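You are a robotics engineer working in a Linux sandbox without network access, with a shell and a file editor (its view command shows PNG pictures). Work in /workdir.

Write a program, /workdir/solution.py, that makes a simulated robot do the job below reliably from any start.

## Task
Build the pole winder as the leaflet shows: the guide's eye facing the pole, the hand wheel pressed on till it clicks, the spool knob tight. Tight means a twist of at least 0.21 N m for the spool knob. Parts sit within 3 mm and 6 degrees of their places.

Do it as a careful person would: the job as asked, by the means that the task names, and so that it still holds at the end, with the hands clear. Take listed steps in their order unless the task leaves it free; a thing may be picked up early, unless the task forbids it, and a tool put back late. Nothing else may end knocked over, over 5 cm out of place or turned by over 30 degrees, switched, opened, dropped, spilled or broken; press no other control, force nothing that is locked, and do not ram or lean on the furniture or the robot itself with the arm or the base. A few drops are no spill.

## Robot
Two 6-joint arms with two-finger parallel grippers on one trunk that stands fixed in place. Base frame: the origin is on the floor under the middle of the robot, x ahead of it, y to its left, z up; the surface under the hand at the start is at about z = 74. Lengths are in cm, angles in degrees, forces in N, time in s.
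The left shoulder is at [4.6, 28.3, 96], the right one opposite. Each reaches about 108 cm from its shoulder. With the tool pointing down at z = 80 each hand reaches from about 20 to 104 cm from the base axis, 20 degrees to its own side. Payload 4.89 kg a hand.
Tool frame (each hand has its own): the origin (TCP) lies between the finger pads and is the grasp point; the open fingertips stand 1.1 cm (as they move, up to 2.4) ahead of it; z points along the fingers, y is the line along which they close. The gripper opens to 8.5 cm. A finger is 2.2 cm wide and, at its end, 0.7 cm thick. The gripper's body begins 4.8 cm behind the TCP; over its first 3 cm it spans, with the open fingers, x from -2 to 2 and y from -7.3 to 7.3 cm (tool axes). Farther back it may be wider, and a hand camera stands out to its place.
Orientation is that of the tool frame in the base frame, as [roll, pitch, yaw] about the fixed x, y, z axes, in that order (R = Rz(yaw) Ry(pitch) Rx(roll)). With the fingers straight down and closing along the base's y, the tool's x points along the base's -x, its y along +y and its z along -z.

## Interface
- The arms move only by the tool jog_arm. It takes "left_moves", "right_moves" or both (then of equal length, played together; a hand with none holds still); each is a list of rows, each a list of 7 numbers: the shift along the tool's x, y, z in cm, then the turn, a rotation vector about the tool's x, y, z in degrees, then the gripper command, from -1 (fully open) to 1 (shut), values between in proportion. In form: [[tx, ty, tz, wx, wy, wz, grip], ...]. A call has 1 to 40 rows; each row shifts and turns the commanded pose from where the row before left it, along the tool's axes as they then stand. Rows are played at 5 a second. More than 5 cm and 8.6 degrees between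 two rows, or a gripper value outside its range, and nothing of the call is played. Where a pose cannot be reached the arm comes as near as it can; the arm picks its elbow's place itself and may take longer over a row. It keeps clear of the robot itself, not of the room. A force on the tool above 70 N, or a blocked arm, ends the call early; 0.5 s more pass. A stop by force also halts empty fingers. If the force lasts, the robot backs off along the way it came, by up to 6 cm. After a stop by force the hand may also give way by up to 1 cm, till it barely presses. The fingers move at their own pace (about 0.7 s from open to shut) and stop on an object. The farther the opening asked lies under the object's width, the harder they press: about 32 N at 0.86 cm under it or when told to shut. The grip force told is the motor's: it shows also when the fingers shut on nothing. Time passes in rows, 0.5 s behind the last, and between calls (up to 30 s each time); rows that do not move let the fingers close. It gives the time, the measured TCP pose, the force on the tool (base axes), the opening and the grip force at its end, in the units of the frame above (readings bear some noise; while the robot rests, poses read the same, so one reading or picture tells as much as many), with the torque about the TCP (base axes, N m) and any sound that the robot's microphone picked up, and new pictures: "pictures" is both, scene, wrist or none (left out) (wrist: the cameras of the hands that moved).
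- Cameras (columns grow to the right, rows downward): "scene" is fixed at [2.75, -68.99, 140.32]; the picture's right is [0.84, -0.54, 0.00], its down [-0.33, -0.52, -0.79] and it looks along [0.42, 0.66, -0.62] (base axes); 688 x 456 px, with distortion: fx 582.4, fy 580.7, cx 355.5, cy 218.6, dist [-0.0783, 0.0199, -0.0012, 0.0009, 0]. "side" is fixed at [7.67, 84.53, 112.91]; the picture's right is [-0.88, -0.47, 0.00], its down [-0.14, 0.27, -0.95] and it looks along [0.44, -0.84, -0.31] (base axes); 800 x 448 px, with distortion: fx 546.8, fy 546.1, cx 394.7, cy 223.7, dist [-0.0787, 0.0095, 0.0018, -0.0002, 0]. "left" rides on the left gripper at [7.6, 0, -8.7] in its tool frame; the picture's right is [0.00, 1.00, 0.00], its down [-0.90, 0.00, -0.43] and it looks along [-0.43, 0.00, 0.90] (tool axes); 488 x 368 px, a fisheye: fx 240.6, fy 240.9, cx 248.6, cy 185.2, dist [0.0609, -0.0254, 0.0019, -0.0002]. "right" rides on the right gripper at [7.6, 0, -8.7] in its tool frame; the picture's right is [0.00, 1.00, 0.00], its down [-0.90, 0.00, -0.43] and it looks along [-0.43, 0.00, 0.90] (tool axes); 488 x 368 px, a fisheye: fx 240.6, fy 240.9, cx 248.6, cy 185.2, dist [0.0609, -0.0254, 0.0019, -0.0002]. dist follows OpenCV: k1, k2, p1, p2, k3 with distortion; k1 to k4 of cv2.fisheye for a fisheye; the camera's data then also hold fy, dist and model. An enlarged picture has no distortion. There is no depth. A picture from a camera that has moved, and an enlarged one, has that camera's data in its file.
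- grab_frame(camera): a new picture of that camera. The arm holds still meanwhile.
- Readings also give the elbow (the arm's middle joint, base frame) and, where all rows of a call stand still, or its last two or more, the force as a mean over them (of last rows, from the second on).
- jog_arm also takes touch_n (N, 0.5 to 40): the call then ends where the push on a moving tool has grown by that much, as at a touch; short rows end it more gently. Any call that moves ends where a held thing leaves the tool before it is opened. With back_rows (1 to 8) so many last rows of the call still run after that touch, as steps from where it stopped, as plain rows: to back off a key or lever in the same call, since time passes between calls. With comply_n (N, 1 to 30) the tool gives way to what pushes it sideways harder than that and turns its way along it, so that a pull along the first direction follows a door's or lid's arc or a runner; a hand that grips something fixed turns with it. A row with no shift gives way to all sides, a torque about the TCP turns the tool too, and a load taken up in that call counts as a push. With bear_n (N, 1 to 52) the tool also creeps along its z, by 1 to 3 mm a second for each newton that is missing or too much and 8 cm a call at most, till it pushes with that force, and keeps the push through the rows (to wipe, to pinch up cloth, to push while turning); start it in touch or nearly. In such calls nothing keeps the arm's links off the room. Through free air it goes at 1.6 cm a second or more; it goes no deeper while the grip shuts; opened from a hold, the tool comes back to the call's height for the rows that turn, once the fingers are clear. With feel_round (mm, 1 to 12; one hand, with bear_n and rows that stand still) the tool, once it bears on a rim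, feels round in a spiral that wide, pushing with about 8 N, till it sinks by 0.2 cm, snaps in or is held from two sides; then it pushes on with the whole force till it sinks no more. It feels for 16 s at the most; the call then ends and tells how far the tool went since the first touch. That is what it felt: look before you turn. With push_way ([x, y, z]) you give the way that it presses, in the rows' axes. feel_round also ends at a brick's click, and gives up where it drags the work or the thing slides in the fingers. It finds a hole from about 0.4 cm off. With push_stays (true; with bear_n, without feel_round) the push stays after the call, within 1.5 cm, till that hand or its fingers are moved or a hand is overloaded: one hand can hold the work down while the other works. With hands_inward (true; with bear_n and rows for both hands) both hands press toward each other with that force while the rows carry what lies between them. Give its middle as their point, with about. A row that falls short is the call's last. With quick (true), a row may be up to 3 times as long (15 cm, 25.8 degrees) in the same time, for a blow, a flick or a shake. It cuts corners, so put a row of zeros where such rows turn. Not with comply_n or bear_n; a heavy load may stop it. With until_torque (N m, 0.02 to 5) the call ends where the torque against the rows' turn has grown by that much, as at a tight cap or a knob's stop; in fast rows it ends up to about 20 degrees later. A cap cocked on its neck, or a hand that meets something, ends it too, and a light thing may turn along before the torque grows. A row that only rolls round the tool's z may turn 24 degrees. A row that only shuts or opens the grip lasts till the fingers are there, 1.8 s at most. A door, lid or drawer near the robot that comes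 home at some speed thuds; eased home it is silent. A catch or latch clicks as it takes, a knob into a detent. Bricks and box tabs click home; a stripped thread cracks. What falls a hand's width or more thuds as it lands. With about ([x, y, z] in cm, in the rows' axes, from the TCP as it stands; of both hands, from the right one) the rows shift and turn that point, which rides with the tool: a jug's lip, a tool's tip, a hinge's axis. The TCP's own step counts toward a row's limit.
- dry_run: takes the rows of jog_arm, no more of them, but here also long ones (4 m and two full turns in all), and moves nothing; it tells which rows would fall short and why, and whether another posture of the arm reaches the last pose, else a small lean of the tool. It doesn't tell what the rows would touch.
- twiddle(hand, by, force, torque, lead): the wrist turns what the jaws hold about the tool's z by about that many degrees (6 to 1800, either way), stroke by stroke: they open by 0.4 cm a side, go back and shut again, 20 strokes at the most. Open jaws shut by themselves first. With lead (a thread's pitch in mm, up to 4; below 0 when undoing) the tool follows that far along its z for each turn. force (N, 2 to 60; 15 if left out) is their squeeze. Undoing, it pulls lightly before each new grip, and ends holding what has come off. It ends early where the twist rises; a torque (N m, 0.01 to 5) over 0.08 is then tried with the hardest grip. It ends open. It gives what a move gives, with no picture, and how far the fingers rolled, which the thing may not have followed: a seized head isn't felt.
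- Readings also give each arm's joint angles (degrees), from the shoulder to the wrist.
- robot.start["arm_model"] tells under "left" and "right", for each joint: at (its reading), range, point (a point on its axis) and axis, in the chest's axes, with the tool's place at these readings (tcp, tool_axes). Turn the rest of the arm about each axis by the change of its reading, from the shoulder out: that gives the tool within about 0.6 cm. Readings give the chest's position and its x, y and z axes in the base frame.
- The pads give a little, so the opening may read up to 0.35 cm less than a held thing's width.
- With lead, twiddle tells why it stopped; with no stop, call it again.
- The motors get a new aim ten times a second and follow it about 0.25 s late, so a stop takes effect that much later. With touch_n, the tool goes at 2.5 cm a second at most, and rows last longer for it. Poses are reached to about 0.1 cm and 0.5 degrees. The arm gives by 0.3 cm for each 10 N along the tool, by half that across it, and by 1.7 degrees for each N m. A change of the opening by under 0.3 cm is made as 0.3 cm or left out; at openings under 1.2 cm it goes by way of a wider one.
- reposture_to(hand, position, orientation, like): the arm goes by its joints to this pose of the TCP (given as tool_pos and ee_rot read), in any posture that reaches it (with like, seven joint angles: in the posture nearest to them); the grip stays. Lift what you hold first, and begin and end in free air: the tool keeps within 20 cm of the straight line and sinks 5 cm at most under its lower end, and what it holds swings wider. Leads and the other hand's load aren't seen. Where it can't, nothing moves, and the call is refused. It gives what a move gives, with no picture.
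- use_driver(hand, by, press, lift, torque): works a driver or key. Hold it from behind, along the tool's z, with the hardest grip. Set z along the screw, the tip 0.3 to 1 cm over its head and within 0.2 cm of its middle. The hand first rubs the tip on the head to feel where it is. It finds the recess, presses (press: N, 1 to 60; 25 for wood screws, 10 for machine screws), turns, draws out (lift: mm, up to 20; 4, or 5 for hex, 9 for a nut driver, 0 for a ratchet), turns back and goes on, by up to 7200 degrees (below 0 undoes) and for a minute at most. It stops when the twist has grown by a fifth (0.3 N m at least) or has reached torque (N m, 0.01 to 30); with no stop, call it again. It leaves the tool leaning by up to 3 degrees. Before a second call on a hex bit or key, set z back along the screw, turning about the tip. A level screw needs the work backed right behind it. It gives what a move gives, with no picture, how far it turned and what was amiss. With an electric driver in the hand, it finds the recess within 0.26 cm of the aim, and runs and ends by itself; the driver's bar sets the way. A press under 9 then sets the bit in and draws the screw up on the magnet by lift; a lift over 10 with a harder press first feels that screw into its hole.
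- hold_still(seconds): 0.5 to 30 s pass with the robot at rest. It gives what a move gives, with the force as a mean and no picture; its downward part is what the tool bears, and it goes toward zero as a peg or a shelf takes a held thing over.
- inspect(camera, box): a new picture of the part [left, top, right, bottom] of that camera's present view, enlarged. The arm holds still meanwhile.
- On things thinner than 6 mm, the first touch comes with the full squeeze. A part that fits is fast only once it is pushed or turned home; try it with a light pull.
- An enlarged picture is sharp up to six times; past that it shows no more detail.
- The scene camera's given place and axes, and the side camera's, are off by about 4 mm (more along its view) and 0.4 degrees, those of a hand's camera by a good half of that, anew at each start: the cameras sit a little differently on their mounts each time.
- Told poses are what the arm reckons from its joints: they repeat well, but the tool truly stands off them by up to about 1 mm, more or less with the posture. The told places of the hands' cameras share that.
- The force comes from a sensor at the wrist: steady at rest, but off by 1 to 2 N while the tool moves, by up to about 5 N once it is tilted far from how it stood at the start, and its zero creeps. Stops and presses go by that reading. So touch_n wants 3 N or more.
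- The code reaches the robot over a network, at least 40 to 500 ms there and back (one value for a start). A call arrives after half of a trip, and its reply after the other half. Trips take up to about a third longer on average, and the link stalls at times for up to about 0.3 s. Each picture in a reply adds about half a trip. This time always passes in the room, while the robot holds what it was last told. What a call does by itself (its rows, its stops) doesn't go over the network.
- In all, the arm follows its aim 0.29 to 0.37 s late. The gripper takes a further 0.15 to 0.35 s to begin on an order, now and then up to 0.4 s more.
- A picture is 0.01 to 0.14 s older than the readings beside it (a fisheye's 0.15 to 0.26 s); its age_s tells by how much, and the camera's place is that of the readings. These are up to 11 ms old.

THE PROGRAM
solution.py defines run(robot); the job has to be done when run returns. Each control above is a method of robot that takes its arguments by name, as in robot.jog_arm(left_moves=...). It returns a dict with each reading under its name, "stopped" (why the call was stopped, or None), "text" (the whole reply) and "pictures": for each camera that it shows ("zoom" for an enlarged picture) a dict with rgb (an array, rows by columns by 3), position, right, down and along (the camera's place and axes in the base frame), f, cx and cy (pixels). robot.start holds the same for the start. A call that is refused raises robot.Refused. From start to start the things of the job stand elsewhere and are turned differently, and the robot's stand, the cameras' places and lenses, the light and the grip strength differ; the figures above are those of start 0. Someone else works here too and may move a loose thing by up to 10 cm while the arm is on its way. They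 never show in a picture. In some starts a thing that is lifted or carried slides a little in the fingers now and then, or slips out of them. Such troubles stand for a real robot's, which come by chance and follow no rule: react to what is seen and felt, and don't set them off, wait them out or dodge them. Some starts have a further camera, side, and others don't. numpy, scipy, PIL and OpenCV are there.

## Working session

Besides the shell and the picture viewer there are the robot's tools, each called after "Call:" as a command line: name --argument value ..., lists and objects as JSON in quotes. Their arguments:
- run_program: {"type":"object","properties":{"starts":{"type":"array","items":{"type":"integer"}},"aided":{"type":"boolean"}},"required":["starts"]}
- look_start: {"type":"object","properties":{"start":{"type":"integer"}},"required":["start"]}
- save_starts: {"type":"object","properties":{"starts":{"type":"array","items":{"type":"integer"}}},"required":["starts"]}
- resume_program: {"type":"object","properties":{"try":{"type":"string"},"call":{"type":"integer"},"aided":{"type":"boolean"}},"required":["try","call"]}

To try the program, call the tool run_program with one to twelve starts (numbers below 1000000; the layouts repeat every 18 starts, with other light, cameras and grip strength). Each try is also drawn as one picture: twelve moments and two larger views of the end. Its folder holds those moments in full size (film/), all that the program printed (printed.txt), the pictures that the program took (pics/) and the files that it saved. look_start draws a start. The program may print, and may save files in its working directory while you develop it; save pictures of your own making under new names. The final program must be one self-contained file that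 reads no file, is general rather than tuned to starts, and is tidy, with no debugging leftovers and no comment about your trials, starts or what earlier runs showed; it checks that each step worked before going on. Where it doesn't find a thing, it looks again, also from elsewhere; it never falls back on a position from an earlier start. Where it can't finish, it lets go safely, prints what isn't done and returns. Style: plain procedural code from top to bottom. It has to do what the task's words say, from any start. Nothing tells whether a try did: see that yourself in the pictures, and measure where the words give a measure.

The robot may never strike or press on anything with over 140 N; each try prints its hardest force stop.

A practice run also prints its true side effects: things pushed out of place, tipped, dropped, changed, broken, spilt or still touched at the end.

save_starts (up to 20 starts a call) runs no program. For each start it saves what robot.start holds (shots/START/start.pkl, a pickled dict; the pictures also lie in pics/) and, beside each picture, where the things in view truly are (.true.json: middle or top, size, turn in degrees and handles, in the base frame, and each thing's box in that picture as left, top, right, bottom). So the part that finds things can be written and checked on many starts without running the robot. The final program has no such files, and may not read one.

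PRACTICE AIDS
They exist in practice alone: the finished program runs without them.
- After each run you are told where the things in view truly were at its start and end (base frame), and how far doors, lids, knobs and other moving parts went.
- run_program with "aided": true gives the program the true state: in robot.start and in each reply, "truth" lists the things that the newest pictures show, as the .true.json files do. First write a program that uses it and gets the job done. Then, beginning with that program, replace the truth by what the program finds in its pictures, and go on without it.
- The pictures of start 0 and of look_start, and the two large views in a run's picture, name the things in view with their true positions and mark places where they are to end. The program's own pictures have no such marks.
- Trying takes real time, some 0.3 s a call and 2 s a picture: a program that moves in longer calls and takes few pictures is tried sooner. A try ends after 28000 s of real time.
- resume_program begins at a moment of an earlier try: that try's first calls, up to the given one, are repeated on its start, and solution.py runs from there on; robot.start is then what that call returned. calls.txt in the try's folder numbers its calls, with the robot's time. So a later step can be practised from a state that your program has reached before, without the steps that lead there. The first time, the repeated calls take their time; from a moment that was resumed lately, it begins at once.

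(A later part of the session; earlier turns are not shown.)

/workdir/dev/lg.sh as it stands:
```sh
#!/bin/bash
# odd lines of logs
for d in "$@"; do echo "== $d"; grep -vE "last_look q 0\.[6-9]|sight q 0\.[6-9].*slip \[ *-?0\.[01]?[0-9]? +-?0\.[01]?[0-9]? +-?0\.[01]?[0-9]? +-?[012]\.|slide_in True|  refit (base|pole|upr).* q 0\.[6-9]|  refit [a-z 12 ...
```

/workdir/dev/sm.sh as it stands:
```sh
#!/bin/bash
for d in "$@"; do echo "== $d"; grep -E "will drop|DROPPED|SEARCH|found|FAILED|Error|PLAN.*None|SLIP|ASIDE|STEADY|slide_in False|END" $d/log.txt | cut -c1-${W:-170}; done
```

Call:
run_program --starts '[170,171,172,173,174,175,176,177,178,179,180,181]'

```text
start 170: the program ran to its end; ended at 2016 s after 530 calls; force stops 0; side effects: none; picture: runs/030_start170/film.png
truly, at the start (base frame, cm): winder base middle [42.5, 12.4, 79.8], turned -89.0 degrees; drip pan middle [56.5, 9.2, 75.9], turned -89.0 degrees; upright middle [54.6, -6.6, 80.3], turned 174.0 degrees; bearing middle [45.3, -8.7, 76.0], turned 94.0 degrees; keeper middle [37.6, -10.4, 75.6], turned -78.0 degrees; upright middle [53.5, -26.9, 80.3], turned 15.0 degrees; bearing middle [44.3, -28.9, 76.0], turned 32.0 degrees; keeper middle [44.9, -22.2, 75.6], turned 127.0 degrees; wrapped pole middle [55.3, 38.9, 77.9], turned 1.0 degrees; felt brake pad middle [30.7, 8.2, 75.4], turned -13.0 degrees; twine spool middle [40.0, 49.8, 77.6], turned 21.0 degrees; twine guide middle [43.1, 34.9, 79.3], turned -89.0 degrees; hand wheel middle [35.7, -26.8, 76.3], turned 88.0 degrees; spool knob middle [30.5, 50.7, 75.7], turned 99.0 degrees; winder leaflet middle [78.9, 9.2, 87.3], turned -84.0 degrees; winder board middle [45.0, 12.5, 74.4], turned -89.0 degrees
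truly, at the end (base frame, cm): winder base middle [42.4, 12.3, 79.8], turned -89.0 degrees; drip pan middle [46.0, 12.4, 78.5], turned -89.0 degrees; upright middle [45.8, 23.9, 81.1], turned -88.0 degrees; bearing middle [46.4, 1.0, 84.4], turned -89.0 degrees; keeper middle [45.8, 24.0, 86.2], turned 92.0 degrees; upright middle [46.3, 0.9, 81.1], turned -89.0 degrees; bearing middle [45.8, 24.0, 84.4], turned -88.0 degrees; keeper middle [46.3, 0.9, 86.2], turned 91.0 degrees; wrapped pole middle [46.1, 11.8, 84.8], turned 2.0 degrees; felt brake pad middle [37.7, 17.8, 78.0], turned -12.0 degrees; twine spool middle [37.8, 17.7, 81.2], turned -8.0 degrees; twine guide middle [37.9, 6.7, 80.1], turned -89.0 degrees; hand wheel middle [46.5, -2.5, 84.8], turned -178.0 degrees; spool knob middle [37.7, 17.7, 84.8], turned -135.0 degrees; pole rest middle [55.0, 39.7, 75.7], turned -89.0 degrees
The pole winder is built.

start 171: the program ran to its end; ended at 1503 s after 427 calls; force stops 0; side effects: none; picture: runs/030_start171/film.png
truly, at the start (base frame, cm): winder base middle [42.5, 1.0, 79.8], turned -90.0 degrees; drip pan middle [56.5, -2.5, 75.9], turned -90.0 degrees; upright middle [54.1, -16.3, 80.3], turned -156.0 degrees; bearing middle [51.9, -22.7, 76.0], turned -106.0 degrees; keeper middle [36.5, -20.0, 75.6], turned -90.0 degrees; upright middle [47.4, -33.5, 80.3], turned -147.0 degrees; bearing middle [35.5, -24.7, 76.0], turned 172.0 degrees; keeper middle [40.7, -28.2, 75.6], turned 5.0 degrees; wrapped pole middle [55.8, 27.3, 77.9], turned 0.0 degrees; felt brake pad middle [29.6, 18.0, 75.3], turned 166.0 degrees; twine spool middle [35.7, 34.3, 77.6], turned -173.0 degrees; twine guide middle [43.5, 23.5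, 79.3], turned -90.0 degrees; hand wheel middle [39.7, -36.1, 76.3], turned -5.0 degrees; spool knob middle [29.1, 37.1, 75.2], turned -20.0 degrees; winder board middle [45.0, 1.0, 74.4], turned -90.0 degrees; winder leaflet middle [77.8, -4.2, 87.3], turned -94.0 degrees
truly, at the end (base frame, cm): winder base middle [42.5, 0.9, 79.8], turned -90.0 degrees; drip pan middle [46.1, 0.9, 78.5], turned -90.0 degrees; upright middle [46.2, -10.6, 81.1], turned 90.0 degrees; bearing middle [46.2, -10.6, 84.4], turned -90.0 degrees; keeper middle [46.1, 12.5, 86.2], turned 90.0 degrees; upright middle [46.1, 12.5, 81.1], turned 90.0 degrees; bearing middle [46.1, 12.5, 84.4], turned 90.0 degrees; keeper middle [46.1, -10.6, 86.2], turned 90.0 degrees; wrapped pole middle [46.2, 0.3, 84.8], turned 0.0 degrees; felt brake pad middle [37.9, 6.4, 78.0], turned 30.0 degrees; twine spool middle [37.9, 6.4, 81.2], turned 21.0 degrees; twine guide middle [37.9, -4.6, 80.1], turned 90.0 degrees; hand wheel middle [46.3, -14.0, 84.8], turned 0.0 degrees; spool knob middle [37.9, 6.4, 84.8], turned 15.0 degrees; pole rest middle [55.5, 28.0, 75.7], turned -90.0 degrees
The pole winder is built.

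start 172: the program ran to its end; ended at 1321 s after 369 calls; force stops 0; side effects: none; picture: runs/030_start172/film.png
truly, at the start (base frame, cm): winder base middle [52.8, -2.7, 79.8], turned -92.0 degrees; drip pan middle [66.7, -6.6, 75.9], turned -92.0 degrees; upright middle [65.5, -20.5, 80.3], turned 73.0 degrees; bearing middle [59.0, -22.5, 76.0], turned -73.0 degrees; keeper middle [46.8, -26.1, 75.6], turned -110.0 degrees; upright middle [53.3, -43.1, 80.3], turned -167.0 degrees; bearing middle [55.7, -34.6, 76.0], turned 92.0 degrees; keeper middle [55.1, -29.5, 75.6], turned -116.0 degrees; wrapped pole middle [66.9, 23.1, 77.9], turned -2.0 degrees; felt brake pad middle [57.1, 36.5, 75.4], turned 26.0 degrees; twine spool middle [45.3, 37.9, 77.6], turned 74.0 degrees; twine guide middle [54.5, 19.7, 79.3], turned -92.0 degrees; hand wheel middle [64.1, -30.8, 76.3], turned -110.0 degrees; spool knob middle [42.2, 26.9, 75.7], turned 16.0 degrees; pole rest middle [66.6, 23.9, 75.7], turned -92.0 degrees; winder leaflet middle [87.3, -3.4, 87.3], turned -96.0 degrees
truly, at the end (base frame, cm): winder base middle [52.8, -2.8, 79.8], turned -92.0 degrees; drip pan middle [56.4, -2.9, 78.5], turned -92.0 degrees; upright middle [56.7, 8.6, 81.1], turned 88.0 degrees; bearing middle [56.1, -14.3, 84.4], turned -92.0 degrees; keeper middle [56.7, 8.6, 86.2], turned 88.0 degrees; upright middle [56.1, -14.4, 81.1], turned 88.0 degrees; bearing middle [56.8, 8.7, 84.4], turned -92.0 degrees; keeper middle [56.1, -14.4, 86.2], turned -92.0 degrees; wrapped pole middle [56.4, -3.6, 84.8], turned -2.0 degrees; felt brake pad middle [48.4, 2.9, 78.0], turned 74.0 degrees; twine spool middle [48.3, 2.9, 81.2], turned 117.0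 degrees; twine guide middle [48.1, -8.2, 80.1], turned -91.0 degrees; hand wheel middle [56.0, -17.9, 84.8], turned 178.0 degrees; spool knob middle [48.3, 2.8, 84.8], turned 76.0 degrees
The pole winder is built.

start 173: the program ran to its end; ended at 1430 s after 388 calls; force stops 0; side effects: none; picture: runs/030_start173/film.png
truly, at the start (base frame, cm): winder base middle [47.9, 17.1, 79.8], turned -91.0 degrees; drip pan middle [61.9, 13.5, 75.9], turned -91.0 degrees; upright middle [60.8, -3.9, 80.3], turned -4.0 degrees; bearing middle [41.3, -1.8, 76.0], turned 94.0 degrees; keeper middle [47.1, -5.4, 75.6], turned -12.0 degrees; upright middle [59.6, -21.8, 80.3], turned 81.0 degrees; bearing middle [55.4, -13.2, 76.0], turned 14.0 degrees; keeper middle [49.6, -14.1, 75.6], turned -38.0 degrees; wrapped pole middle [61.6, 43.2, 77.9], turned -1.0 degrees; felt brake pad middle [36.4, 42.5, 75.4], turned 135.0 degrees; twine spool middle [53.9, 54.6, 77.6], turned -105.0 degrees; twine guide middle [49.2, 39.6, 79.3], turned -91.0 degrees; hand wheel middle [42.6, -22.6, 76.3], turned -147.0 degrees; spool knob middle [42.4, 56.8, 75.7], turned -154.0 degrees; pole rest middle [61.3, 44.0, 75.7], turned -91.0 degrees; winder leaflet middle [83.6, 15.5, 87.3], turned -89.0 degrees
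truly, at the end (base frame, cm): winder base middle [47.9, 17.3, 79.8], turned -91.0 degrees; drip pan middle [51.5, 17.3, 78.5], turned -91.0 degrees; upright middle [51.7, 28.7, 81.1], turned -91.0 degrees; bearing middle [51.4, 5.7, 84.4], turned 89.0 degrees; keeper middle [51.4, 5.7, 86.2], turned -91.0 degrees; upright middle [51.4, 5.7, 81.1], turned 89.0 degrees; bearing middle [51.7, 28.7, 84.4], turned 89.0 degrees; keeper middle [51.7, 28.7, 86.2], turned -91.0 degrees; wrapped pole middle [51.5, 16.6, 84.8], turned -1.0 degrees; felt brake pad middle [43.4, 22.8, 78.0], turned -1.0 degrees; twine spool middle [43.4, 22.8, 81.2], turned -46.0 degrees; twine guide middle [43.2, 11.8, 80.1], turned -91.0 degrees; hand wheel middle [51.3, 2.2, 84.8], turned -1.0 degrees; spool knob middle [43.4, 22.8, 84.8], turned -99.0 degrees; pole rest middle [61.3, 44.0, 75.7], turned -91.0 degrees
The pole winder is built.

start 174: the program ran to its end; ended at 1580 s after 400 calls; force stops 0; side effects: none; picture: runs/030_start174/film.png
truly, at the start (base frame, cm): winder base middle [49.3, 9.0, 79.8], turned -95.0 degrees; drip pan middle [66.5, 2.5, 75.9], turned -90.0 degrees; upright middle [67.1, -13.3, 80.3], turned 144.0 degrees; bearing middle [55.3, -11.8, 76.0], turned 76.0 degrees; keeper middle [45.9, -16.6, 75.6], turned 151.0 degrees; upright middle [67.7, -33.1, 80.3], turned -54.0 degrees; bearing middle [57.7, -32.2, 76.0], turned 11.0 degrees; keeper middle [56.4, -21.2, 75.6], turned -110.0 degrees; wrapped pole middle [65.8, 32.3, 77.9], turned 0.0 degrees; felt brake pad middle [44.0, 45.1, 75.4], turned -36.0 degrees; twine spool middle [42.0, 34.1, 77.6], turned -164.0 degrees; twine guide middle [53.5, 28.5, 79.3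], turned -90.0 degrees; hand wheel middle [50.9, -35.0, 76.3], turned -113.0 degrees; spool knob middle [55.8, 45.2, 75.7], turned -158.0 degrees; winder board middle [55.0, 6.0, 74.4], turned -90.0 degrees; pole rest middle [65.5, 33.0, 75.7], turned -90.0 degrees
truly, at the end (base frame, cm): winder base middle [49.4, 9.2, 79.8], turned -96.0 degrees; drip pan middle [53.0, 8.9, 78.5], turned -96.0 degrees; upright middle [54.2, 20.3, 81.1], turned 84.0 degrees; bearing middle [54.2, 20.3, 84.4], turned 84.0 degrees; keeper middle [54.2, 20.3, 86.2], turned 84.0 degrees; upright middle [51.8, -2.6, 81.1], turned -96.0 degrees; bearing middle [51.8, -2.6, 84.4], turned 84.0 degrees; keeper middle [51.8, -2.6, 86.2], turned -96.0 degrees; wrapped pole middle [52.9, 8.2, 84.8], turned -6.0 degrees; felt brake pad middle [45.4, 15.2, 78.0], turned -145.0 degrees; twine spool middle [45.4, 15.1, 81.2], turned -112.0 degrees; twine guide middle [44.2, 4.2, 80.1], turned -96.0 degrees; hand wheel middle [51.5, -6.0, 84.8], turned -6.0 degrees; spool knob middle [45.4, 15.2, 84.8], turned -103.0 degrees; pole rest middle [65.5, 33.0, 75.7], turned -90.0 degrees
The pole winder is built.

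start 175: the program ran to its end; ended at 1464 s after 417 calls; force stops 0; side effects: none; picture: runs/030_start175/film.png
truly, at the start (base frame, cm): winder base middle [52.0, 1.7, 79.8], turned -89.0 degrees; drip pan middle [67.0, -8.0, 75.9], turned 105.0 degrees; upright middle [61.5, -22.1, 80.3], turned -8.0 degrees; bearing middle [56.7, -19.2, 76.0], turned -89.0 degrees; keeper middle [46.2, -19.3, 75.6], turned -89.0 degrees; upright middle [61.4, -32.1, 80.3], turned 137.0 degrees; bearing middle [61.6, -38.5, 76.0], turned -113.0 degrees; keeper middle [49.0, -29.1, 75.6], turned -127.0 degrees; wrapped pole middle [65.1, 28.1, 77.9], turned 1.0 degrees; felt brake pad middle [39.0, 18.9, 75.3], turned -137.0 degrees; twine spool middle [55.1, 31.2, 77.6], turned 116.0 degrees; twine guide middle [52.8, 24.2, 79.3], turned -89.0 degrees; hand wheel middle [45.0, -37.7, 76.3], turned 164.0 degrees; spool knob middle [44.0, 39.7, 75.7], turned -14.0 degrees; winder board middle [54.5, 1.7, 74.4], turned -89.0 degrees; pole rest middle [64.7, 28.8, 75.7], turned -89.0 degrees
truly, at the end (base frame, cm): winder base middle [52.0, 1.8, 79.8], turned -90.0 degrees; drip pan middle [55.6, 1.8, 78.5], turned 90.0 degrees; upright middle [55.6, 13.4, 81.1], turned -89.0 degrees; bearing middle [55.6, 13.4, 84.4], turned -89.0 degrees; keeper middle [55.6, 13.4, 86.2], turned -90.0 degrees; upright middle [55.7, -9.7, 81.1], turned 90.0 degrees; bearing middle [55.8, -9.6, 84.4], turned -90.0 degrees; keeper middle [55.7, -9.6, 86.2], turned -89.0 degrees; wrapped pole middle [55.7, 1.2, 84.8], turned 1.0 degrees; felt brake pad middle [47.3, 7.3, 78.0], turned 98.0 degrees; twine spool middle [47.4, 7.3, 81.2], turned 154.0 degrees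; twine guide middle [47.5, -3.7, 80.1], turned -90.0 degrees; hand wheel middle [55.9, -13.1, 84.8], turned -179.0 degrees; spool knob middle [47.4, 7.3, 84.8], turned 29.0 degrees
The pole winder is built.

start 176: the program ran to its end; ended at 1280 s after 375 calls; force stops 0; side effects: none; picture: runs/030_start176/film.png
truly, at the start (base frame, cm): winder base middle [52.5, 11.0, 79.8], turned -90.0 degrees; drip pan middle [66.5, 7.5, 75.9], turned -90.0 degrees; upright middle [61.9, -10.8, 80.3], turned 60.0 degrees; bearing middle [53.3, -8.4, 76.0], turned 6.0 degrees; keeper middle [46.9, -12.7, 75.6], turned 56.0 degrees; upright middle [54.2, -25.1, 80.3], turned -149.0 degrees; bearing middle [60.4, -19.7, 76.0], turned -146.0 degrees; keeper middle [66.9, -23.8, 75.6], turned -27.0 degrees; wrapped pole middle [65.8, 37.3, 77.9], turned 0.0 degrees; felt brake pad middle [39.4, 18.2, 75.2], turned 120.0 degrees; twine spool middle [56.1, 42.7, 77.6], turned -94.0 degrees; twine guide middle [53.5, 33.5, 79.3], turned -90.0 degrees; hand wheel middle [47.1, -22.6, 76.3], turned 77.0 degrees; spool knob middle [53.7, 51.3, 75.7], turned -113.0 degrees; winder board middle [55.0, 11.0, 74.4], turned -90.0 degrees; winder leaflet middle [84.0, 17.2, 87.3], turned -86.0 degrees
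truly, at the end (base frame, cm): winder base middle [52.5, 11.0, 79.8], turned -90.0 degrees; drip pan middle [56.1, 11.0, 78.5], turned -90.0 degrees; upright middle [56.1, 22.5, 81.1], turned -90.0 degrees; bearing middle [56.2, -0.4, 84.4], turned -90.0 degrees; keeper middle [56.1, 22.5, 86.2], turned 90.0 degrees; upright middle [56.2, -0.5, 81.1], turned 90.0 degrees; bearing middle [56.1, 22.6, 84.4], turned -90.0 degrees; keeper middle [56.2, -0.5, 86.2], turned -90.0 degrees; wrapped pole middle [56.2, 10.4, 84.8], turned 0.0 degrees; felt brake pad middle [47.9, 16.5, 78.0], turned -62.0 degrees; twine spool middle [48.0, 16.5, 81.2], turned -34.0 degrees; twine guide middle [47.9, 5.5, 80.1], turned -90.0 degrees; hand wheel middle [56.3, -3.9, 84.8], turned -180.0 degrees; spool knob middle [47.9, 16.5, 84.8], turned -132.0 degrees; pole rest middle [65.5, 38.0, 75.7], turned -90.0 degrees
The pole winder is built.

start 177: the program ran to its end; ended at 1412 s after 386 calls; force stops 0; side effects: pw spool on the floor; picture: runs/030_start177/film.png
truly, at the start (base frame, cm): winder base middle [43.5, 10.6, 79.8], turned -67.0 degrees; drip pan middle [61.5, 7.5, 75.9], turned -90.0 degrees; upright middle [60.5, -12.0, 80.3], turned 0.0 degrees; bearing middle [55.6, -12.5, 76.0], turned 91.0 degrees; keeper middle [44.0, -11.6, 75.6], turned -177.0 degrees; upright middle [58.2, -29.5, 80.3], turned 128.0 degrees; bearing middle [49.5, -14.5, 76.0], turned -117.0 degrees; keeper middle [40.9, -23.4, 75.6], turned -114.0 degrees; wrapped pole middle [60.8, 37.3, 77.9], turned 0.0 degrees; felt brake pad middle [49.8, 48.0, 75.4], turned 107.0 degrees; twine spool middle [39.2, 50.0, 77.6], turned 153.0 degrees; twine guide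 middle [48.5, 33.5, 79.3], turned -90.0 degrees; hand wheel middle [49.4, -29.3, 76.3], turned -106.0 degrees; spool knob middle [42.9, 41.6, 75.7], turned -36.0 degrees; winder board middle [50.0, 11.0, 74.4], turned -90.0 degrees; pole rest middle [60.5, 38.0, 75.7], turned -90.0 degrees
truly, at the end (base frame, cm): winder base middle [43.5, 10.6, 79.8], turned -67.0 degrees; drip pan middle [46.8, 12.1, 78.5], turned -67.0 degrees; upright middle [42.3, 22.7, 81.1], turned -67.0 degrees; bearing middle [42.3, 22.7, 84.4], turned 113.0 degrees; keeper middle [42.3, 22.7, 86.2], turned 113.0 degrees; upright middle [51.4, 1.5, 81.1], turned 113.0 degrees; bearing middle [51.5, 1.5, 84.4], turned 113.0 degrees; keeper middle [51.5, 1.5, 86.2], turned -67.0 degrees; wrapped pole middle [47.2, 11.6, 84.8], turned 23.0 degrees; felt brake pad middle [37.1, 13.9, 78.0], turned 26.0 degrees; twine spool middle [-90.4, -0.2, 2.2], turned -62.0 degrees; twine guide middle [48.5, 33.5, 79.3], turned -90.0 degrees; hand wheel middle [52.8, -1.6, 84.8], turned 23.0 degrees; spool knob middle [42.9, 41.6, 75.7], turned -36.0 degrees; pole rest middle [60.5, 38.0, 75.7], turned -90.0 degrees
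Not done: spool, knob, guide

start 178: the program ran to its end; ended at 1855 s after 518 calls; force stops 0; side effects: none; picture: runs/030_start178/film.png
truly, at the start (base frame, cm): winder base middle [38.2, 15.0, 79.8], turned 88.0 degrees; drip pan middle [51.4, 6.3, 75.9], turned -92.0 degrees; upright middle [38.1, -12.0, 80.3], turned -160.0 degrees; bearing middle [44.5, -9.0, 76.0], turned -24.0 degrees; keeper middle [30.9, -10.6, 75.6], turned -92.0 degrees; upright middle [49.2, -30.5, 80.3], turned -2.0 degrees; bearing middle [51.5, -15.9, 76.0], turned 73.0 degrees; keeper middle [35.6, -21.3, 75.6], turned 25.0 degrees; wrapped pole middle [51.6, 36.0, 77.9], turned -2.0 degrees; felt brake pad middle [25.1, 19.6, 75.3], turned -78.0 degrees; twine spool middle [37.5, 50.0, 77.6], turned 164.0 degrees; twine guide middle [39.2, 32.6, 79.3], turned -92.0 degrees; hand wheel middle [32.1, -30.6, 76.3], turned -93.0 degrees; spool knob middle [24.7, 36.8, 75.2], turned 19.0 degrees; winder leaflet middle [71.2, 21.1, 87.3], turned -98.0 degrees; winder board middle [40.0, 10.1, 74.4], turned -92.0 degrees
truly, at the end (base frame, cm): winder base middle [38.2, 14.9, 79.8], turned 88.0 degrees; drip pan middle [34.7, 15.1, 78.5], turned -92.0 degrees; upright middle [34.3, 3.6, 81.1], turned -92.0 degrees; bearing middle [35.1, 26.6, 84.4], turned -92.0 degrees; keeper middle [34.3, 3.6, 86.2], turned -92.0 degrees; upright middle [35.1, 26.6, 81.1], turned -92.0 degrees; bearing middle [34.2, 3.5, 84.4], turned 88.0 degrees; keeper middle [35.1, 26.6, 86.2], turned -92.0 degrees; wrapped pole middle [34.6, 15.7, 84.8], turned 178.0 degrees; felt brake pad middle [42.6, 9.3, 78.0], turned -80.0 degrees; twine spool middle [42.6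, 9.3, 81.2], turned -20.0 degrees; twine guide middle [43.0, 20.3, 80.1], turned 88.0 degrees; hand wheel middle [35.2, 30.0, 84.8], turned 178.0 degrees; spool knob middle [42.7, 9.3, 84.8], turned -61.0 degrees; pole rest middle [51.4, 36.8, 75.7], turned -92.0 degrees
The pole winder is built.

start 179: the program ran to its end; ended at 1658 s after 422 calls; force stops 0; side effects: none; picture: runs/030_start179/film.png
truly, at the start (base frame, cm): winder base middle [41.2, -1.2, 79.8], turned 77.0 degrees; drip pan middle [62.1, 0.9, 75.9], turned -106.0 degrees; upright middle [62.4, -16.5, 80.3], turned 142.0 degrees; bearing middle [57.7, -22.9, 76.0], turned 8.0 degrees; keeper middle [41.5, -20.0, 75.6], turned -90.0 degrees; upright middle [56.0, -32.8, 80.3], turned 26.0 degrees; bearing middle [51.6, -40.5, 76.0], turned 63.0 degrees; keeper middle [59.3, -40.8, 75.6], turned 44.0 degrees; wrapped pole middle [60.8, 27.3, 77.9], turned 0.0 degrees; felt brake pad middle [47.7, 41.7, 75.4], turned 1.0 degrees; twine spool middle [53.2, 30.0, 77.6], turned 19.0 degrees; twine guide middle [48.5, 23.5, 79.3], turned -90.0 degrees; hand wheel middle [43.6, -38.6, 76.3], turned 162.0 degrees; spool knob middle [40.9, 36.4, 75.7], turned 8.0 degrees; winder board middle [50.0, 1.0, 74.4], turned -90.0 degrees; pole rest middle [60.5, 28.0, 75.7], turned -90.0 degrees
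truly, at the end (base frame, cm): winder base middle [41.2, -1.4, 79.8], turned 76.0 degrees; drip pan middle [37.8, -0.5, 78.5], turned -104.0 degrees; upright middle [34.9, -11.7, 81.1], turned 76.0 degrees; bearing middle [40.6, 10.6, 84.4], turned 76.0 degrees; keeper middle [34.8, -11.7, 86.2], turned -104.0 degrees; upright middle [40.6, 10.6, 81.1], turned -104.0 degrees; bearing middle [34.9, -11.8, 84.4], turned 76.0 degrees; keeper middle [40.6, 10.6, 86.2], turned -104.0 degrees; wrapped pole middle [37.9, 0.0, 84.8], turned 166.0 degrees; felt brake pad middle [44.3, -7.9, 78.0], turned 137.0 degrees; twine spool middle [44.3, -7.9, 81.2], turned 49.0 degrees; twine guide middle [47.0, 2.7, 80.1], turned -104.0 degrees; hand wheel middle [41.5, 13.9, 84.8], turned -14.0 degrees; spool knob middle [44.3, -7.9, 84.8], turned -24.0 degrees
The pole winder is built.

start 180: the program ran to its end; ended at 1489 s after 395 calls; force stops 0; side effects: none; picture: runs/030_start180/film.png
truly, at the start (base frame, cm): winder base middle [47.5, 1.0, 79.8], turned -90.0 degrees; drip pan middle [62.3, -6.7, 75.9], turned 93.0 degrees; upright middle [58.0, -21.0, 80.3], turned 170.0 degrees; bearing middle [48.8, -18.3, 76.0], turned 115.0 degrees; keeper middle [41.5, -20.0, 75.6], turned -90.0 degrees; upright middle [44.3, -28.9, 80.3], turned -99.0 degrees; bearing middle [49.3, -34.4, 76.0], turned 42.0 degrees; keeper middle [53.5, -40.1, 75.6], turned -109.0 degrees; wrapped pole middle [60.8, 27.3, 77.9], turned 0.0 degrees; felt brake pad middle [42.0, 38.1, 75.4], turned -136.0 degrees; twine spool middle [52.0, 31.2, 77.6], turned 59.0 degrees; twine guide middle [48.5, 23.5, 79.3], turned -90.0 degrees; hand wheel middle [41.5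, -36.0, 76.3], turned -90.0 degrees; spool knob middle [53.4, 40.9, 75.7], turned -128.0 degrees; winder board middle [50.0, 1.0, 74.4], turned -90.0 degrees; pole rest middle [60.5, 28.0, 75.7], turned -90.0 degrees
truly, at the end (base frame, cm): winder base middle [47.5, 1.1, 79.8], turned -90.0 degrees; drip pan middle [51.1, 1.0, 78.5], turned 90.0 degrees; upright middle [51.1, -10.4, 81.1], turned 90.0 degrees; bearing middle [51.0, 12.6, 84.4], turned -90.0 degrees; keeper middle [51.1, 12.6, 86.2], turned 90.0 degrees; upright middle [51.1, 12.6, 81.1], turned 90.0 degrees; bearing middle [51.2, -10.3, 84.4], turned -90.0 degrees; keeper middle [51.1, -10.4, 86.2], turned -91.0 degrees; wrapped pole middle [51.1, 0.4, 84.8], turned 0.0 degrees; felt brake pad middle [42.9, 6.7, 78.0], turned -94.0 degrees; twine spool middle [42.9, 6.6, 81.2], turned 119.0 degrees; twine guide middle [42.9, -4.3, 80.1], turned 90.0 degrees; hand wheel middle [51.2, -13.9, 84.8], turned 0.0 degrees; spool knob middle [42.9, 6.6, 84.8], turned -79.0 degrees
The pole winder is built.

start 181: the program ran to its end; ended at 1441 s after 377 calls; force stops 0; side effects: none; picture: runs/030_start181/film.png
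truly, at the start (base frame, cm): winder base middle [72.5, 6.0, 79.8], turned -90.0 degrees; drip pan middle [86.5, 2.5, 75.9], turned -90.0 degrees; upright middle [83.0, -14.7, 80.3], turned -88.0 degrees; bearing middle [77.0, -15.0, 76.0], turned -90.0 degrees; keeper middle [71.0, -12.7, 75.6], turned 99.0 degrees; upright middle [75.1, -22.2, 80.3], turned 56.0 degrees; bearing middle [75.7, -31.8, 76.0], turned 125.0 degrees; keeper middle [66.5, -22.5, 75.6], turned -90.0 degrees; wrapped pole middle [85.8, 32.3, 77.9], turned 0.0 degrees; felt brake pad middle [58.9, 34.8, 75.1], turned 36.0 degrees; twine spool middle [75.7, 40.7, 77.6], turned -73.0 degrees; twine guide middle [73.5, 28.5, 79.3], turned -90.0 degrees; hand wheel middle [65.4, -35.6, 76.3], turned 92.0 degrees; spool knob middle [63.8, 41.4, 75.7], turned 97.0 degrees; winder board middle [75.0, 6.0, 74.4], turned -90.0 degrees; pole rest middle [85.5, 33.0, 75.7], turned -90.0 degrees
truly, at the end (base frame, cm): winder base middle [72.5, 6.0, 79.8], turned -90.0 degrees; drip pan middle [76.2, 6.0, 78.5], turned -90.0 degrees; upright middle [76.1, -5.5, 81.1], turned -90.0 degrees; bearing middle [76.2, 17.6, 84.4], turned 90.0 degrees; keeper middle [76.1, 17.6, 86.2], turned 90.0 degrees; upright middle [76.1, 17.5, 81.1], turned -90.0 degrees; bearing middle [76.2, -5.5, 84.4], turned -90.0 degrees; keeper middle [76.1, -5.5, 86.2], turned -90.0 degrees; wrapped pole middle [76.2, 5.4, 84.8], turned 0.0 degrees; felt brake pad middle [67.9, 11.5, 78.0], turned 14.0 degrees; twine spool middle [68.0, 11.5, 81.2], turned -30.0 degrees; twine guide middle [67.9, 0.5, 80.1], turned -90.0 degrees; hand wheel middle [76.2, -8.9, 84.8], turned -180.0 degrees; spool knob middle [67.9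, 11.5, 84.8], turned 162.0 degrees
The pole winder is built.
```

```bash
cd /workdir; dev/sm.sh runs/030_*
```

```text
== runs/030_start170
 79   302 SEARCH upright 2 [49.7 -6.  75. ]
 87   342   found [ 51.3 -10.6  80.3] z axis [ 0. -0.  1.] true
101   387 SEARCH upright 2 [49.  -4.6 75. ]
109   437   found [42.9 -8.1 77.8] z axis [-0.95 -0.03  0.3 ] true
213   827 SEARCH bearing 2 [38.4 -6.6 76.7]
221   869   found [39.8 -8.4 76.1] z axis [-0.03 -0.01  1.  ] true
474  1685 SEARCH knob [47.4 50.5 75. ]
482  1710   found [47.3 50.6 75.8] z axis [-0.    0.01  1.  ] true
530  2016 END 13
== runs/030_start171
284   866 SEARCH pad [29.9 18.  74.9]
292   888   found [29.6 18.  75.3] z axis [-0.4  -0.01  0.92] true
327  1032 SEARCH spool [38.  25.4 74.9]
335  1053   found [32.2 33.9 77. ] z axis [ 0.69 -0.72  0.01] true
427  1503 END 13
== runs/030_start172
369  1321 END 13
== runs/030_start173
388  1430 END 13
== runs/030_start174
294  1064 SEARCH pad [44. 45. 75.]
302  1088   found [44.  44.9 75.5] z axis [-0. -0.  1.] true
400  1580 END 13
== runs/030_start175
197   658 SEARCH keeper 1 [ 45.3 -13.1  75. ]
205   681   found [ 44.9 -15.4  75.7] z axis [0.03 0.02 1.  ] true
297   952 SEARCH pad [39.4 18.9 75. ]
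305   973   found [39.  18.6 75.3] z axis [-0.42 -0.    0.91] true
335  1084   SLIP q 0.56 1 slip [-0.07 -0.14  1.44 -1.95] w 4.37
417  1464 END 13
== runs/030_start176
319   958 PLAN knob None 4s
319   958 PLAN knob None 3s
319   958 SEARCH knob [53.7 51.8 74.9]
327   990   found [53.7 51.4 75.8] z axis [-0.01  0.02  1.  ] true
375  1280 END 13
== runs/030_start177
307   964 SEARCH spool [39.2 49.9 75. ]
385  1391   NOT found  z axis  true
385  1391 FAILED spool 
386  1412 END 10
== runs/030_start178
 65   246 SEARCH upright 1 [ 38.1 -12.1  74.9]
 73   283   found [ 37.8 -12.   80.2] z axis [-0.  0.  1.] true
454  1678 PUT ASIDE
518  1855 END 13
== runs/030_start179
422  1658 END 13
== runs/030_start180
 55   206 SEARCH upright 1 [ 44.3 -28.9  75. ]
 63   240   found [ 44.2 -29.6  80.3] z axis [-0. -0.  1.] true
395  1489 END 13
== runs/030_start181
377  1440 END 13
```

```bash
cd /workdir && awk '/DONE pad/,0' runs/030_start177/log.txt | cut -c1-200 | head -30; ls runs/030_start177 runs/030_start177/film; tail -60 runs/030_start177/calls.txt | head -40 | cut -c1-200
```

```text
297   922 DONE pad [0.04 0.01 0.24]
299   936 PLAN spool ('left', 'w', 4.4, 'cost 0.7', 'tilt 15', '') 9s
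301   948   last_look q 0.91 [-0.    0.   -0.01  0.03  0.01 -0.31]
305   960    . l  F [-0.  1.  1.] w 3.23 9: the held thing left the tool 
305   960    NOT holding 3.23 0.1
306   962    . l  F [-0.  1.  0.] w 5.57  {'heard': 'thud, thud'}
307   964 SEARCH spool [39.2 49.9 75. ]
311   972 cand spool q 0.28/0.24 [41.8 70.2 77.2] r 20 tilt 90 fallen 25s
315  1007 cand spool q 0.19/0.14 [44.2 69.7 76.2] r 3 tilt 90 fallen 16s
319  1032 cand spool q 0.21/0.18 [48.9 55.7 77.8] r 3 tilt 47 fallen 12s
323  1054 cand spool q 0.21/0.14 [35.6 72.8 77.6] r 3 tilt 45 fallen 16s
327  1076 cand spool q 0.25/0.18 [42.2 56.3 77.3] r 3 tilt 85 fallen 16s
336  1111 cand spool q 0.26/0.23 [32.4  0.1 76.8] r 58 tilt 92 fallen 14s
341  1138 cand spool q 0.13/0.11 [32.2  0.2 77.3] r 3 tilt 93 fallen 18s
350  1177 cand spool q 0.41/0.38 [67.4 46.7 77.1] r 58 tilt 97 fallen 22s
355  1211 cand spool q 0.20/0.19 [67.9 45.1 77.3] r 3 tilt 93 fallen 15s
359  1235 cand spool q 0.24/0.20 [67.4 49.4 77.1] r 3 tilt 95 fallen 16s
363  1261 cand spool q 0.25/0.17 [32.3  1.5 76.2] r 3 tilt 86 fallen 16s
372  1298 cand spool q 0.41/0.39 [67.4 46.7 77.1] r 58 tilt 98 fallen 29s
377  1339 cand spool q 0.23/0.21 [67.8 46.  76.8] r 3 tilt 93 fallen 18s
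381  1365 cand spool q 0.21/0.18 [67.8 48.9 76.8] r 3 tilt 86 fallen 17s
385  1391 cand spool q 0.25/0.10 [32.2  1.9 76.2] r 3 tilt 95 fallen 17s
385  1391   NOT found  z axis  true
385  1391 FAILED spool 
386  1412 END 10
runs/030_start177:
calls.txt
dbg
film
film.png
log.txt
pics
printed.txt
solution.py

runs/030_start177/film:
00_0s.png
01_43s.png
02_73s.png
03_145s.png
04_213s.png
05_330s.png
06_417s.png
07_598s.png
08_742s.png
09_1027s.png
10_1230s.png
11_1412s.png
327 1076.4 s inspect
328 1095.4 s jog_arm
329 1095.4 s inspect
330 1098.2 s jog_arm
331 1098.2 s inspect
332 1103.4 s jog_arm
333 1107.6 s jog_arm
334 1107.6 s inspect
335 1111.0 s jog_arm
336 1111.1 s inspect
337 1128.4 s jog_arm
338 1133.3 s jog_arm
339 1133.4 s inspect
340 1137.8 s jog_arm
341 1137.9 s inspect
342 1159.8 s jog_arm
343 1159.9 s inspect
344 1163.8 s jog_arm
345 1163.9 s inspect
346 1167.9 s jog_arm
347 1172.3 s jog_arm
348 1172.4 s inspect
349 1177.2 s jog_arm
350 1177.2 s inspect
351 1202.9 s jog_arm
352 1206.9 s jog_arm
353 1207.0 s inspect
354 1210.9 s jog_arm
355 1211.0 s inspect
356 1229.7 s jog_arm
357 1229.8 s inspect
358 1234.9 s jog_arm
359 1234.9 s inspect
360 1256.4 s jog_arm
361 1256.4 s inspect
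362 1260.8 s jog_arm
363 1260.8 s inspect
364 1281.4 s jog_arm
365 1281.5 s inspect
366 1285.5 s jog_arm
```

View /workdir/runs/030_start177/film.png

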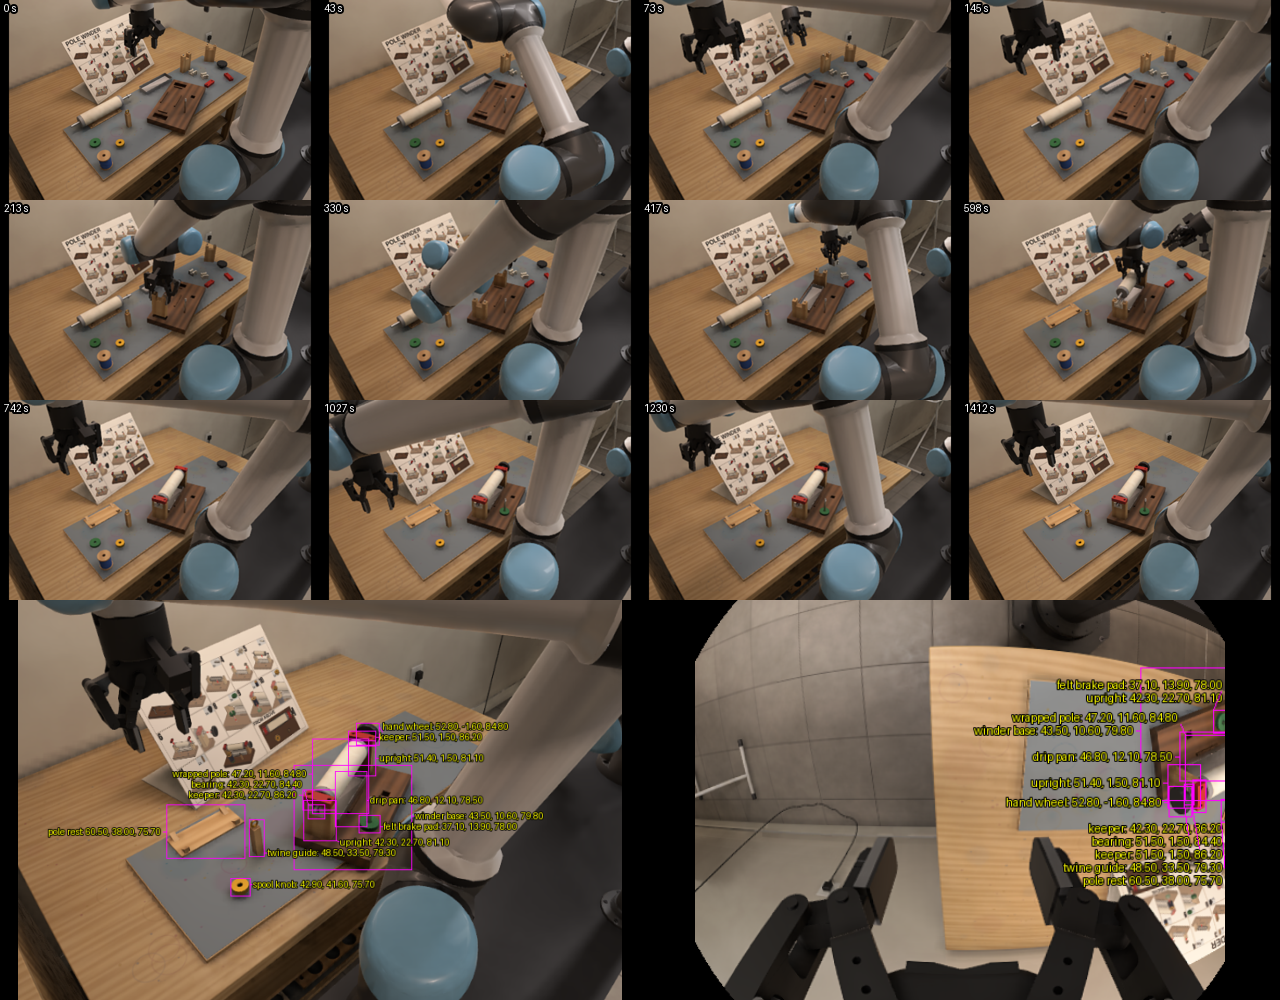

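```bash
cd /workdir && W=150 dev/lg.sh runs/030_start17[0-5] | grep -v "cand " | head -170
```

```text
== runs/030_start170
 77   296    . r  F [ 1. -1.  0.] w 0.0 12: the held thing left the tool {'heard': 'thud'}
 77   296   travel failed right [46.  1. 96.]
 77   296    NOT holding 0.0 15.2
 79   302 SEARCH upright 2 [49.7 -6.  75. ]
 87   342   found [ 51.3 -10.6  80.3] z axis [ 0. -0.  1.] true
 99   382    . r  F [ 1. -0. -0.] w 0.0 5: the held thing left the tool 
 99   382   travel failed right [46.  1. 96.]
 99   382    NOT holding 0.0 2.5
101   387 SEARCH upright 2 [49.  -4.6 75. ]
109   437   found [42.9 -8.1 77.8] z axis [-0.95 -0.03  0.3 ] true
167   673 PLAN bearing 1 ('right', 'w', 2.94, 'cost 2.1', 'tilt 0', 'SPARE') 5s
211   816 PLAN bearing 2 ('right', 'w', 3.38, 'cost 7.7', 'tilt 58', 'SPARE') 6s
213   827   last_look q 0.45 [ 0.29  1.9   2.   75.22 -2.18  1.75]
213   827 SEARCH bearing 2 [38.4 -6.6 76.7]
221   869   found [39.8 -8.4 76.1] z axis [-0.03 -0.01  1.  ] true
222   881 PLAN bearing 2 ('right', 'w', 3.38, 'cost 2.6', 'tilt 2', 'SPARE') 5s
237   938    . r  5 F [1. 0. 0.] w 3.39 11: touch 
242   943   refit bearing 2  q 0.46 [ 0.03 -0.06  0.01 -0.16 -0.63  0.41]
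288  1108    trace 0.03:6/2 0.03:4/1 0.04:2/1
295  1130 PLAN keeper 1 ('right', 'w', 5.6, 'cost 4.0', 'tilt 0', 'SPARE') 10s
310  1180    . r  5 F [0. 0. 1.] w 5.6 11: touch 
415  1483    trace 5.05:-0/0 4.93:1/3 4.73:0/0 4.53:1/0 -0.20:0/0
444  1572 PLAN knob ('left', 'w', 3.14, 'cost 3.9', 'tilt 15', 'SPARE') 43s
459  1641    . l  5 F [0. 0. 1.] w 3.17 11: touch 
472  1680    . l  F [-0.  0. -0.] w 0.0 6: the held thing left the tool 
472  1680    NOT holding 0.0 24.8
474  1685 SEARCH knob [47.4 50.5 75. ]
482  1710   found [47.3 50.6 75.8] z axis [-0.    0.01  1.  ] true
530  2016 END 13
== runs/030_start171
 18    40   no route left [59. -1. 99.]
 31    79   no route right [59.  3. 99.]
 74   274    trace 1.55:0/0 1.38:0/2 1.24:0/1 1.11:0/0 0.98:-0/0 0.02:7/1 0.02:4/1
187   572   sight q 0.61 2 slip [-0.01 -0.01 -0.22  0.57] w 4.93
281   860    . l  F [ 1. -1.  1.] w 3.64 4: the held thing left the tool 
282   861    . l  F [ 2. -1.  0.] w 3.53 6: the held thing left the tool 
282   861    NOT holding 3.53 0.1
284   866 SEARCH pad [29.9 18.  74.9]
292   888   found [29.6 18.  75.3] z axis [-0.4  -0.01  0.92] true
301   940    . l  F [ 1. -0.  2.] w 3.67 4: the held thing left the tool 
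309   960   sight q 0.60 2 slip [ 0.57  0.04 -0.11 -9.26] w 3.6
325  1027    . l  F [ 1. -1.  1.] w 0.0 8: the held thing left the tool {'heard': 'thud'}
325  1027   travel failed left [ 38.   6. 100.]
325  1027    NOT holding 0.0 1.9
327  1032 SEARCH spool [38.  25.4 74.9]
335  1053   found [32.2 33.9 77. ] z axis [ 0.69 -0.72  0.01] true
360  1129   no route left [ 44.  48. 112.]
360  1129   no route left [ 44.  43. 112.]
360  1129   no route left [ 34.  38. 112.]
360  1129   no route left [ 52.  38. 112.]
362  1142 PLAN knob ('left', 'w', 3.14, 'cost 9.4', 'tilt 19', 'SPARE') 45s
375  1202    . l  5 F [ 2. -3.  5.] w 3.18 11: touch 
427  1503 END 13
== runs/030_start172
128   450   sight q 0.59 2 slip [-0.04  0.12 -0.06  0.27] w 2.96
132   471    trace 0.08:7/1 0.08:5/1 0.09:0/1
183   634    trace 0.03:6/1 0.04:5/1 0.09:1/1
203   691   sight q 0.91 2 slip [-0.22  0.03 -0.02  0.97] w 5.6
207   703    trace 0.02:6/1 0.02:5/1 0.04:1/1
277   905    . l  F [ 1.  1. -0.] w 3.72 4: the held thing left the tool 
287   936    . l  8 F [1. 1. 0.] w 3.56 15: the held thing left the tool 
292   947    trace 2.32:0/1 2.22:-0/0 2.06:-0/0 1.98:-0/0 1.79:-1/0 -0.33:-0/0
369  1321 END 13
== runs/030_start173
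 83   300   sight q 0.81 2 slip [-0.11  0.11  0.24  0.22] w 5.6
 92   323    trace 1.40:-0/0 1.31:0/0 1.17:0/0 1.04:0/0 0.91:0/1 0.73:0/1 -0.05:5/1 -0.05:3/0
186   631    trace -0.02:6/2 -0.02:4/0 -0.03:2/1
193   654 PLAN keeper 1 ('right', 'w', 5.6, 'cost 3.3', 'tilt 0', 'SPARE') 10s
206   698   sight q 0.90 2 slip [ 0.25 -0.07 -0.06  0.43] w 5.6
208   706    . r  5 F [ 0. -0.  1.] w 5.6 10: touch 
310  1028    . l  8 F [ 1.  0. -0.] w 3.56 21: the held thing left the tool 
312  1032    trace 0.31:0/1 0.21:-1/1 0.03:-1/0
388  1430 END 13
== runs/030_start174
114   436    . l  12 3 F [-4. -6.  6.] w 5.6  {'nt since the first touch': [0.17, 0.08, -0.5]}
117   442    trace 0.35:3/1 0.33:4/1 0.32:9/2 0.32:11/1 0.32:13/1 0.31:3/1 -0.15:7/7 -0.14:2/6 -0.14:5/5 -0.14:2/5
283  1025    . l  F [-2. -1. -0.] w 3.8 4: the held thing left the tool 
283  1025    NOT holding 3.8 1.1
285  1030   close_on False w 5.24 0.0
291  1057    . l  F [-1. -0. -0.] w 3.72 4: the held thing left the tool 
292  1059    . l  F [-1. -1. -1.] w 3.52 5: the held thing left the tool 
292  1059    NOT holding 3.52 0.0
294  1064 SEARCH pad [44. 45. 75.]
302  1088   found [44.  44.9 75.5] z axis [-0. -0.  1.] true
400  1580 END 13
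== runs/030_start175
181   610    trace -0.02:5/1 -0.02:4/0 -0.02:2/0
195   653    . r  F [ 0. -1.  0.] w 0.0 12: the held thing left the tool {'heard': 'thud'}
195   653   travel failed right [ 56.  13. 100.]
195   653    NOT holding 0.0 15.8
197   658 SEARCH keeper 1 [ 45.3 -13.1  75. ]
205   681   found [ 44.9 -15.4  75.7] z axis [0.03 0.02 1.  ] true
223   735    trace 0.05:6/0 0.05:4/0 0.07:1/0
243   785   sight q 0.89 2 slip [-0.06  0.08  0.31 -0.21] w 5.59
294   945    . l  F [-0. -0.  0.] w 3.8 4: the held thing left the tool 
295   947    . l  F [0. 0. 0.] w 3.46 8: the held thing left the tool 
295   947    NOT holding 3.46 0.0
297   952 SEARCH pad [39.4 18.9 75. ]
305   973   found [39.  18.6 75.3] z axis [-0.42 -0.    0.91] true
319  1022   sight q 0.66 2 slip [ 0.36 -0.09  0.05 -2.69] w 3.53
335  1084   SLIP q 0.56 1 slip [-0.07 -0.14  1.44 -1.95] w 4.37
340  1098   sight q 0.58 2 slip [-0.12 -0.07 -0.02  3.21] w 4.37
357  1141    trace 3.19:-3/2 3.24:0/0 3.21:4/2 3.12:5/1 3.02:5/2 2.77:4/2 2.63:5/1 2.62:0/1 0.83:-2/1 0.85:2/3 0.67:1/1 0.48:1/1 0.43:1/1 0.28:2/1 -0.
384  1212    trace 0.19:1/1 0.19:4/1 0.19:6/1 0.19:11/2 0.18:14/4 0.19:4/1
417  1464 END 13
```

```bash
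cd /workdir && W=150 dev/lg.sh runs/030_start17[689] runs/030_start18* | grep -v "cand " | head -110
```

```text
== runs/030_start176
133   402    trace 0.08:6/1 0.08:4/1 0.09:2/1
284   846    . l  8 F [1. 1. 1.] w 3.61 15: the held thing left the tool 
289   857    trace 2.06:-0/1 1.93:-0/0 1.80:0/0 1.68:0/0 1.51:-0/0 -0.34:0/1
319   958 PLAN knob None 4s
319   958 PLAN knob None 3s
319   958 SEARCH knob [53.7 51.8 74.9]
327   990   found [53.7 51.4 75.8] z axis [-0.01  0.02  1.  ] true
375  1280 END 13
== runs/030_start178
 63   242    . r  F [-0. -0. -0.] w 4.65 6: the held thing left the tool 
 63   242    NOT holding 4.65 1.1
 65   246 SEARCH upright 1 [ 38.1 -12.1  74.9]
 73   283   found [ 37.8 -12.   80.2] z axis [-0.  0.  1.] true
101   389 PLAN upright 2 ('right', 'w', 5.6, 'cost 1.1', 'tilt 0', 'SPARE') 9s
116   463    . r  5 F [-0.  0.  0.] w 5.61 10: touch 
228   816   sight q 0.57 2 slip [-0.23 -0.03 -0.03 -0.39] w 4.92
260   915 PLAN keeper 2 ('right', 'w', 5.6, 'cost 3.9', 'tilt 0', 'SPARE') 11s
275   960    . r  5 F [-0. -0.  0.] w 5.61 11: touch 
304  1032 PLAN wheel ('right', 'w', 5.56, 'cost 4.9', 'tilt 15', 'SPARE') 27s
319  1106    . r  5 F [-0. -1.  0.] w 5.55 9: touch 
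359  1214   refit wheel  q 0.57 [-0.22  0.12  0.03  1.74  4.45  0.  ]
370  1258   no route right [ 36.   9. 102.]
405  1367 PLAN knob ('left', 'w', 3.14, 'cost 10.0', 'tilt 25', 'SPARE') 52s
418  1430    . l  5 F [ 0.  3. -0.] w 3.12 11: touch 
454  1678   no route left [43. 20. 96.]
454  1678   no route left [43. 20. 96.]
454  1678   no route left [43. 20. 96.]
454  1678   no route left [43. 20. 96.]
454  1678   no route left [43. 20. 96.]
454  1678   no route left [43. 20. 96.]
454  1678 PUT ASIDE
461  1700   sight q 0.81 2 slip [0.07 0.02 0.21 0.  ] w 1.59
463  1711    . l  5 F [0. 0. 0.] w 1.59 9: touch 
490  1780    trace 1.61:0/3 1.57:4/2 1.52:7/2 1.15:0/4 0.96:0/1 -0.01:1/1
518  1855 END 13
== runs/030_start179
 29    75   no route left [ 33. -11. 101.]
125   483    . r  12 3 F [-1. -5. 10.] w 5.61  {'nt since the first touch': [0.09, 0.04, -0.49]}
128   489    trace 0.38:1/0 0.37:4/1 0.37:9/1 0.37:12/2 0.37:3/0 -0.12:10/6 -0.11:3/4 -0.12:4/3 -0.11:2/5
200   744    trace -0.06:4/0 -0.06:4/0 -0.00:1/1
251   899 PLAN wheel ('right', 'w', 5.56, 'cost 4.1', 'tilt 0', 'SPARE') 39s
266   976    . r  5 F [0. 1. 1.] w 5.56 11: touch 
352  1274 PLAN knob ('left', 'w', 3.14, 'cost 3.5', 'tilt 0', 'SPARE') 55s
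367  1346    . l  5 F [0. 0. 1.] w 3.15 11: touch 
422  1658 END 13
== runs/030_start180
 53   201    . r  F [-0. -1. -0.] w 4.52 7: the held thing left the tool 
 53   201    NOT holding 4.52 0.7
 55   206 SEARCH upright 1 [ 44.3 -28.9  75. ]
 63   240   found [ 44.2 -29.6  80.3] z axis [-0. -0.  1.] true
201   740   sight q 0.56 2 slip [-0.04  0.06 -0.23  0.73] w 4.92
223   823   sight q 0.90 2 slip [-0.05  0.01  0.28  1.08] w 5.6
275   985    trace -0.04:9/1 0.07:5/0 0.12:2/0
307  1072    . l  8 F [0. 1. 0.] w 3.6 16: the held thing left the tool 
312  1083    trace 1.76:0/1 1.64:0/0 1.46:-0/0 1.35:0/0 1.21:1/0 -0.32:1/0
388  1473    trace 1.47:-2/4 1.44:1/4 1.23:-0/1 1.13:-0/1 1.04:1/3 0.83:-1/1 0.03:1/1
395  1489 END 13
== runs/030_start181
 62   235   sight q 0.76 2 slip [-0.23 -0.06  0.07 -0.  ] w 5.62
 92   360    trace 1.43:-1/0 1.36:0/3 1.15:0/1 1.01:-0/1 0.89:-0/1 -0.05:5/1 -0.05:4/1
116   429    trace 0.07:6/1 0.07:6/1 0.08:2/0
158   567   sight q 0.74 2 slip [ 0.21 -0.04 -0.05  0.44] w 2.96
162   590    trace 0.09:6/1 0.09:5/1 0.10:1/1
190   688    trace 0.04:5/1 0.04:5/1 0.08:-0/0
210   747   refit upright 1  q 0.51 [ 0.05 -0.01  0.03 -0.01  0.   -0.  ]
294  1016    . l  8 F [-0. -2.  0.] w 3.55 13: the held thing left the tool 
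299  1028    trace 2.91:0/1 2.79:-0/1 2.65:-0/0 2.48:-0/1 2.40:-0/1 -0.31:-0/0
377  1440 END 13
```

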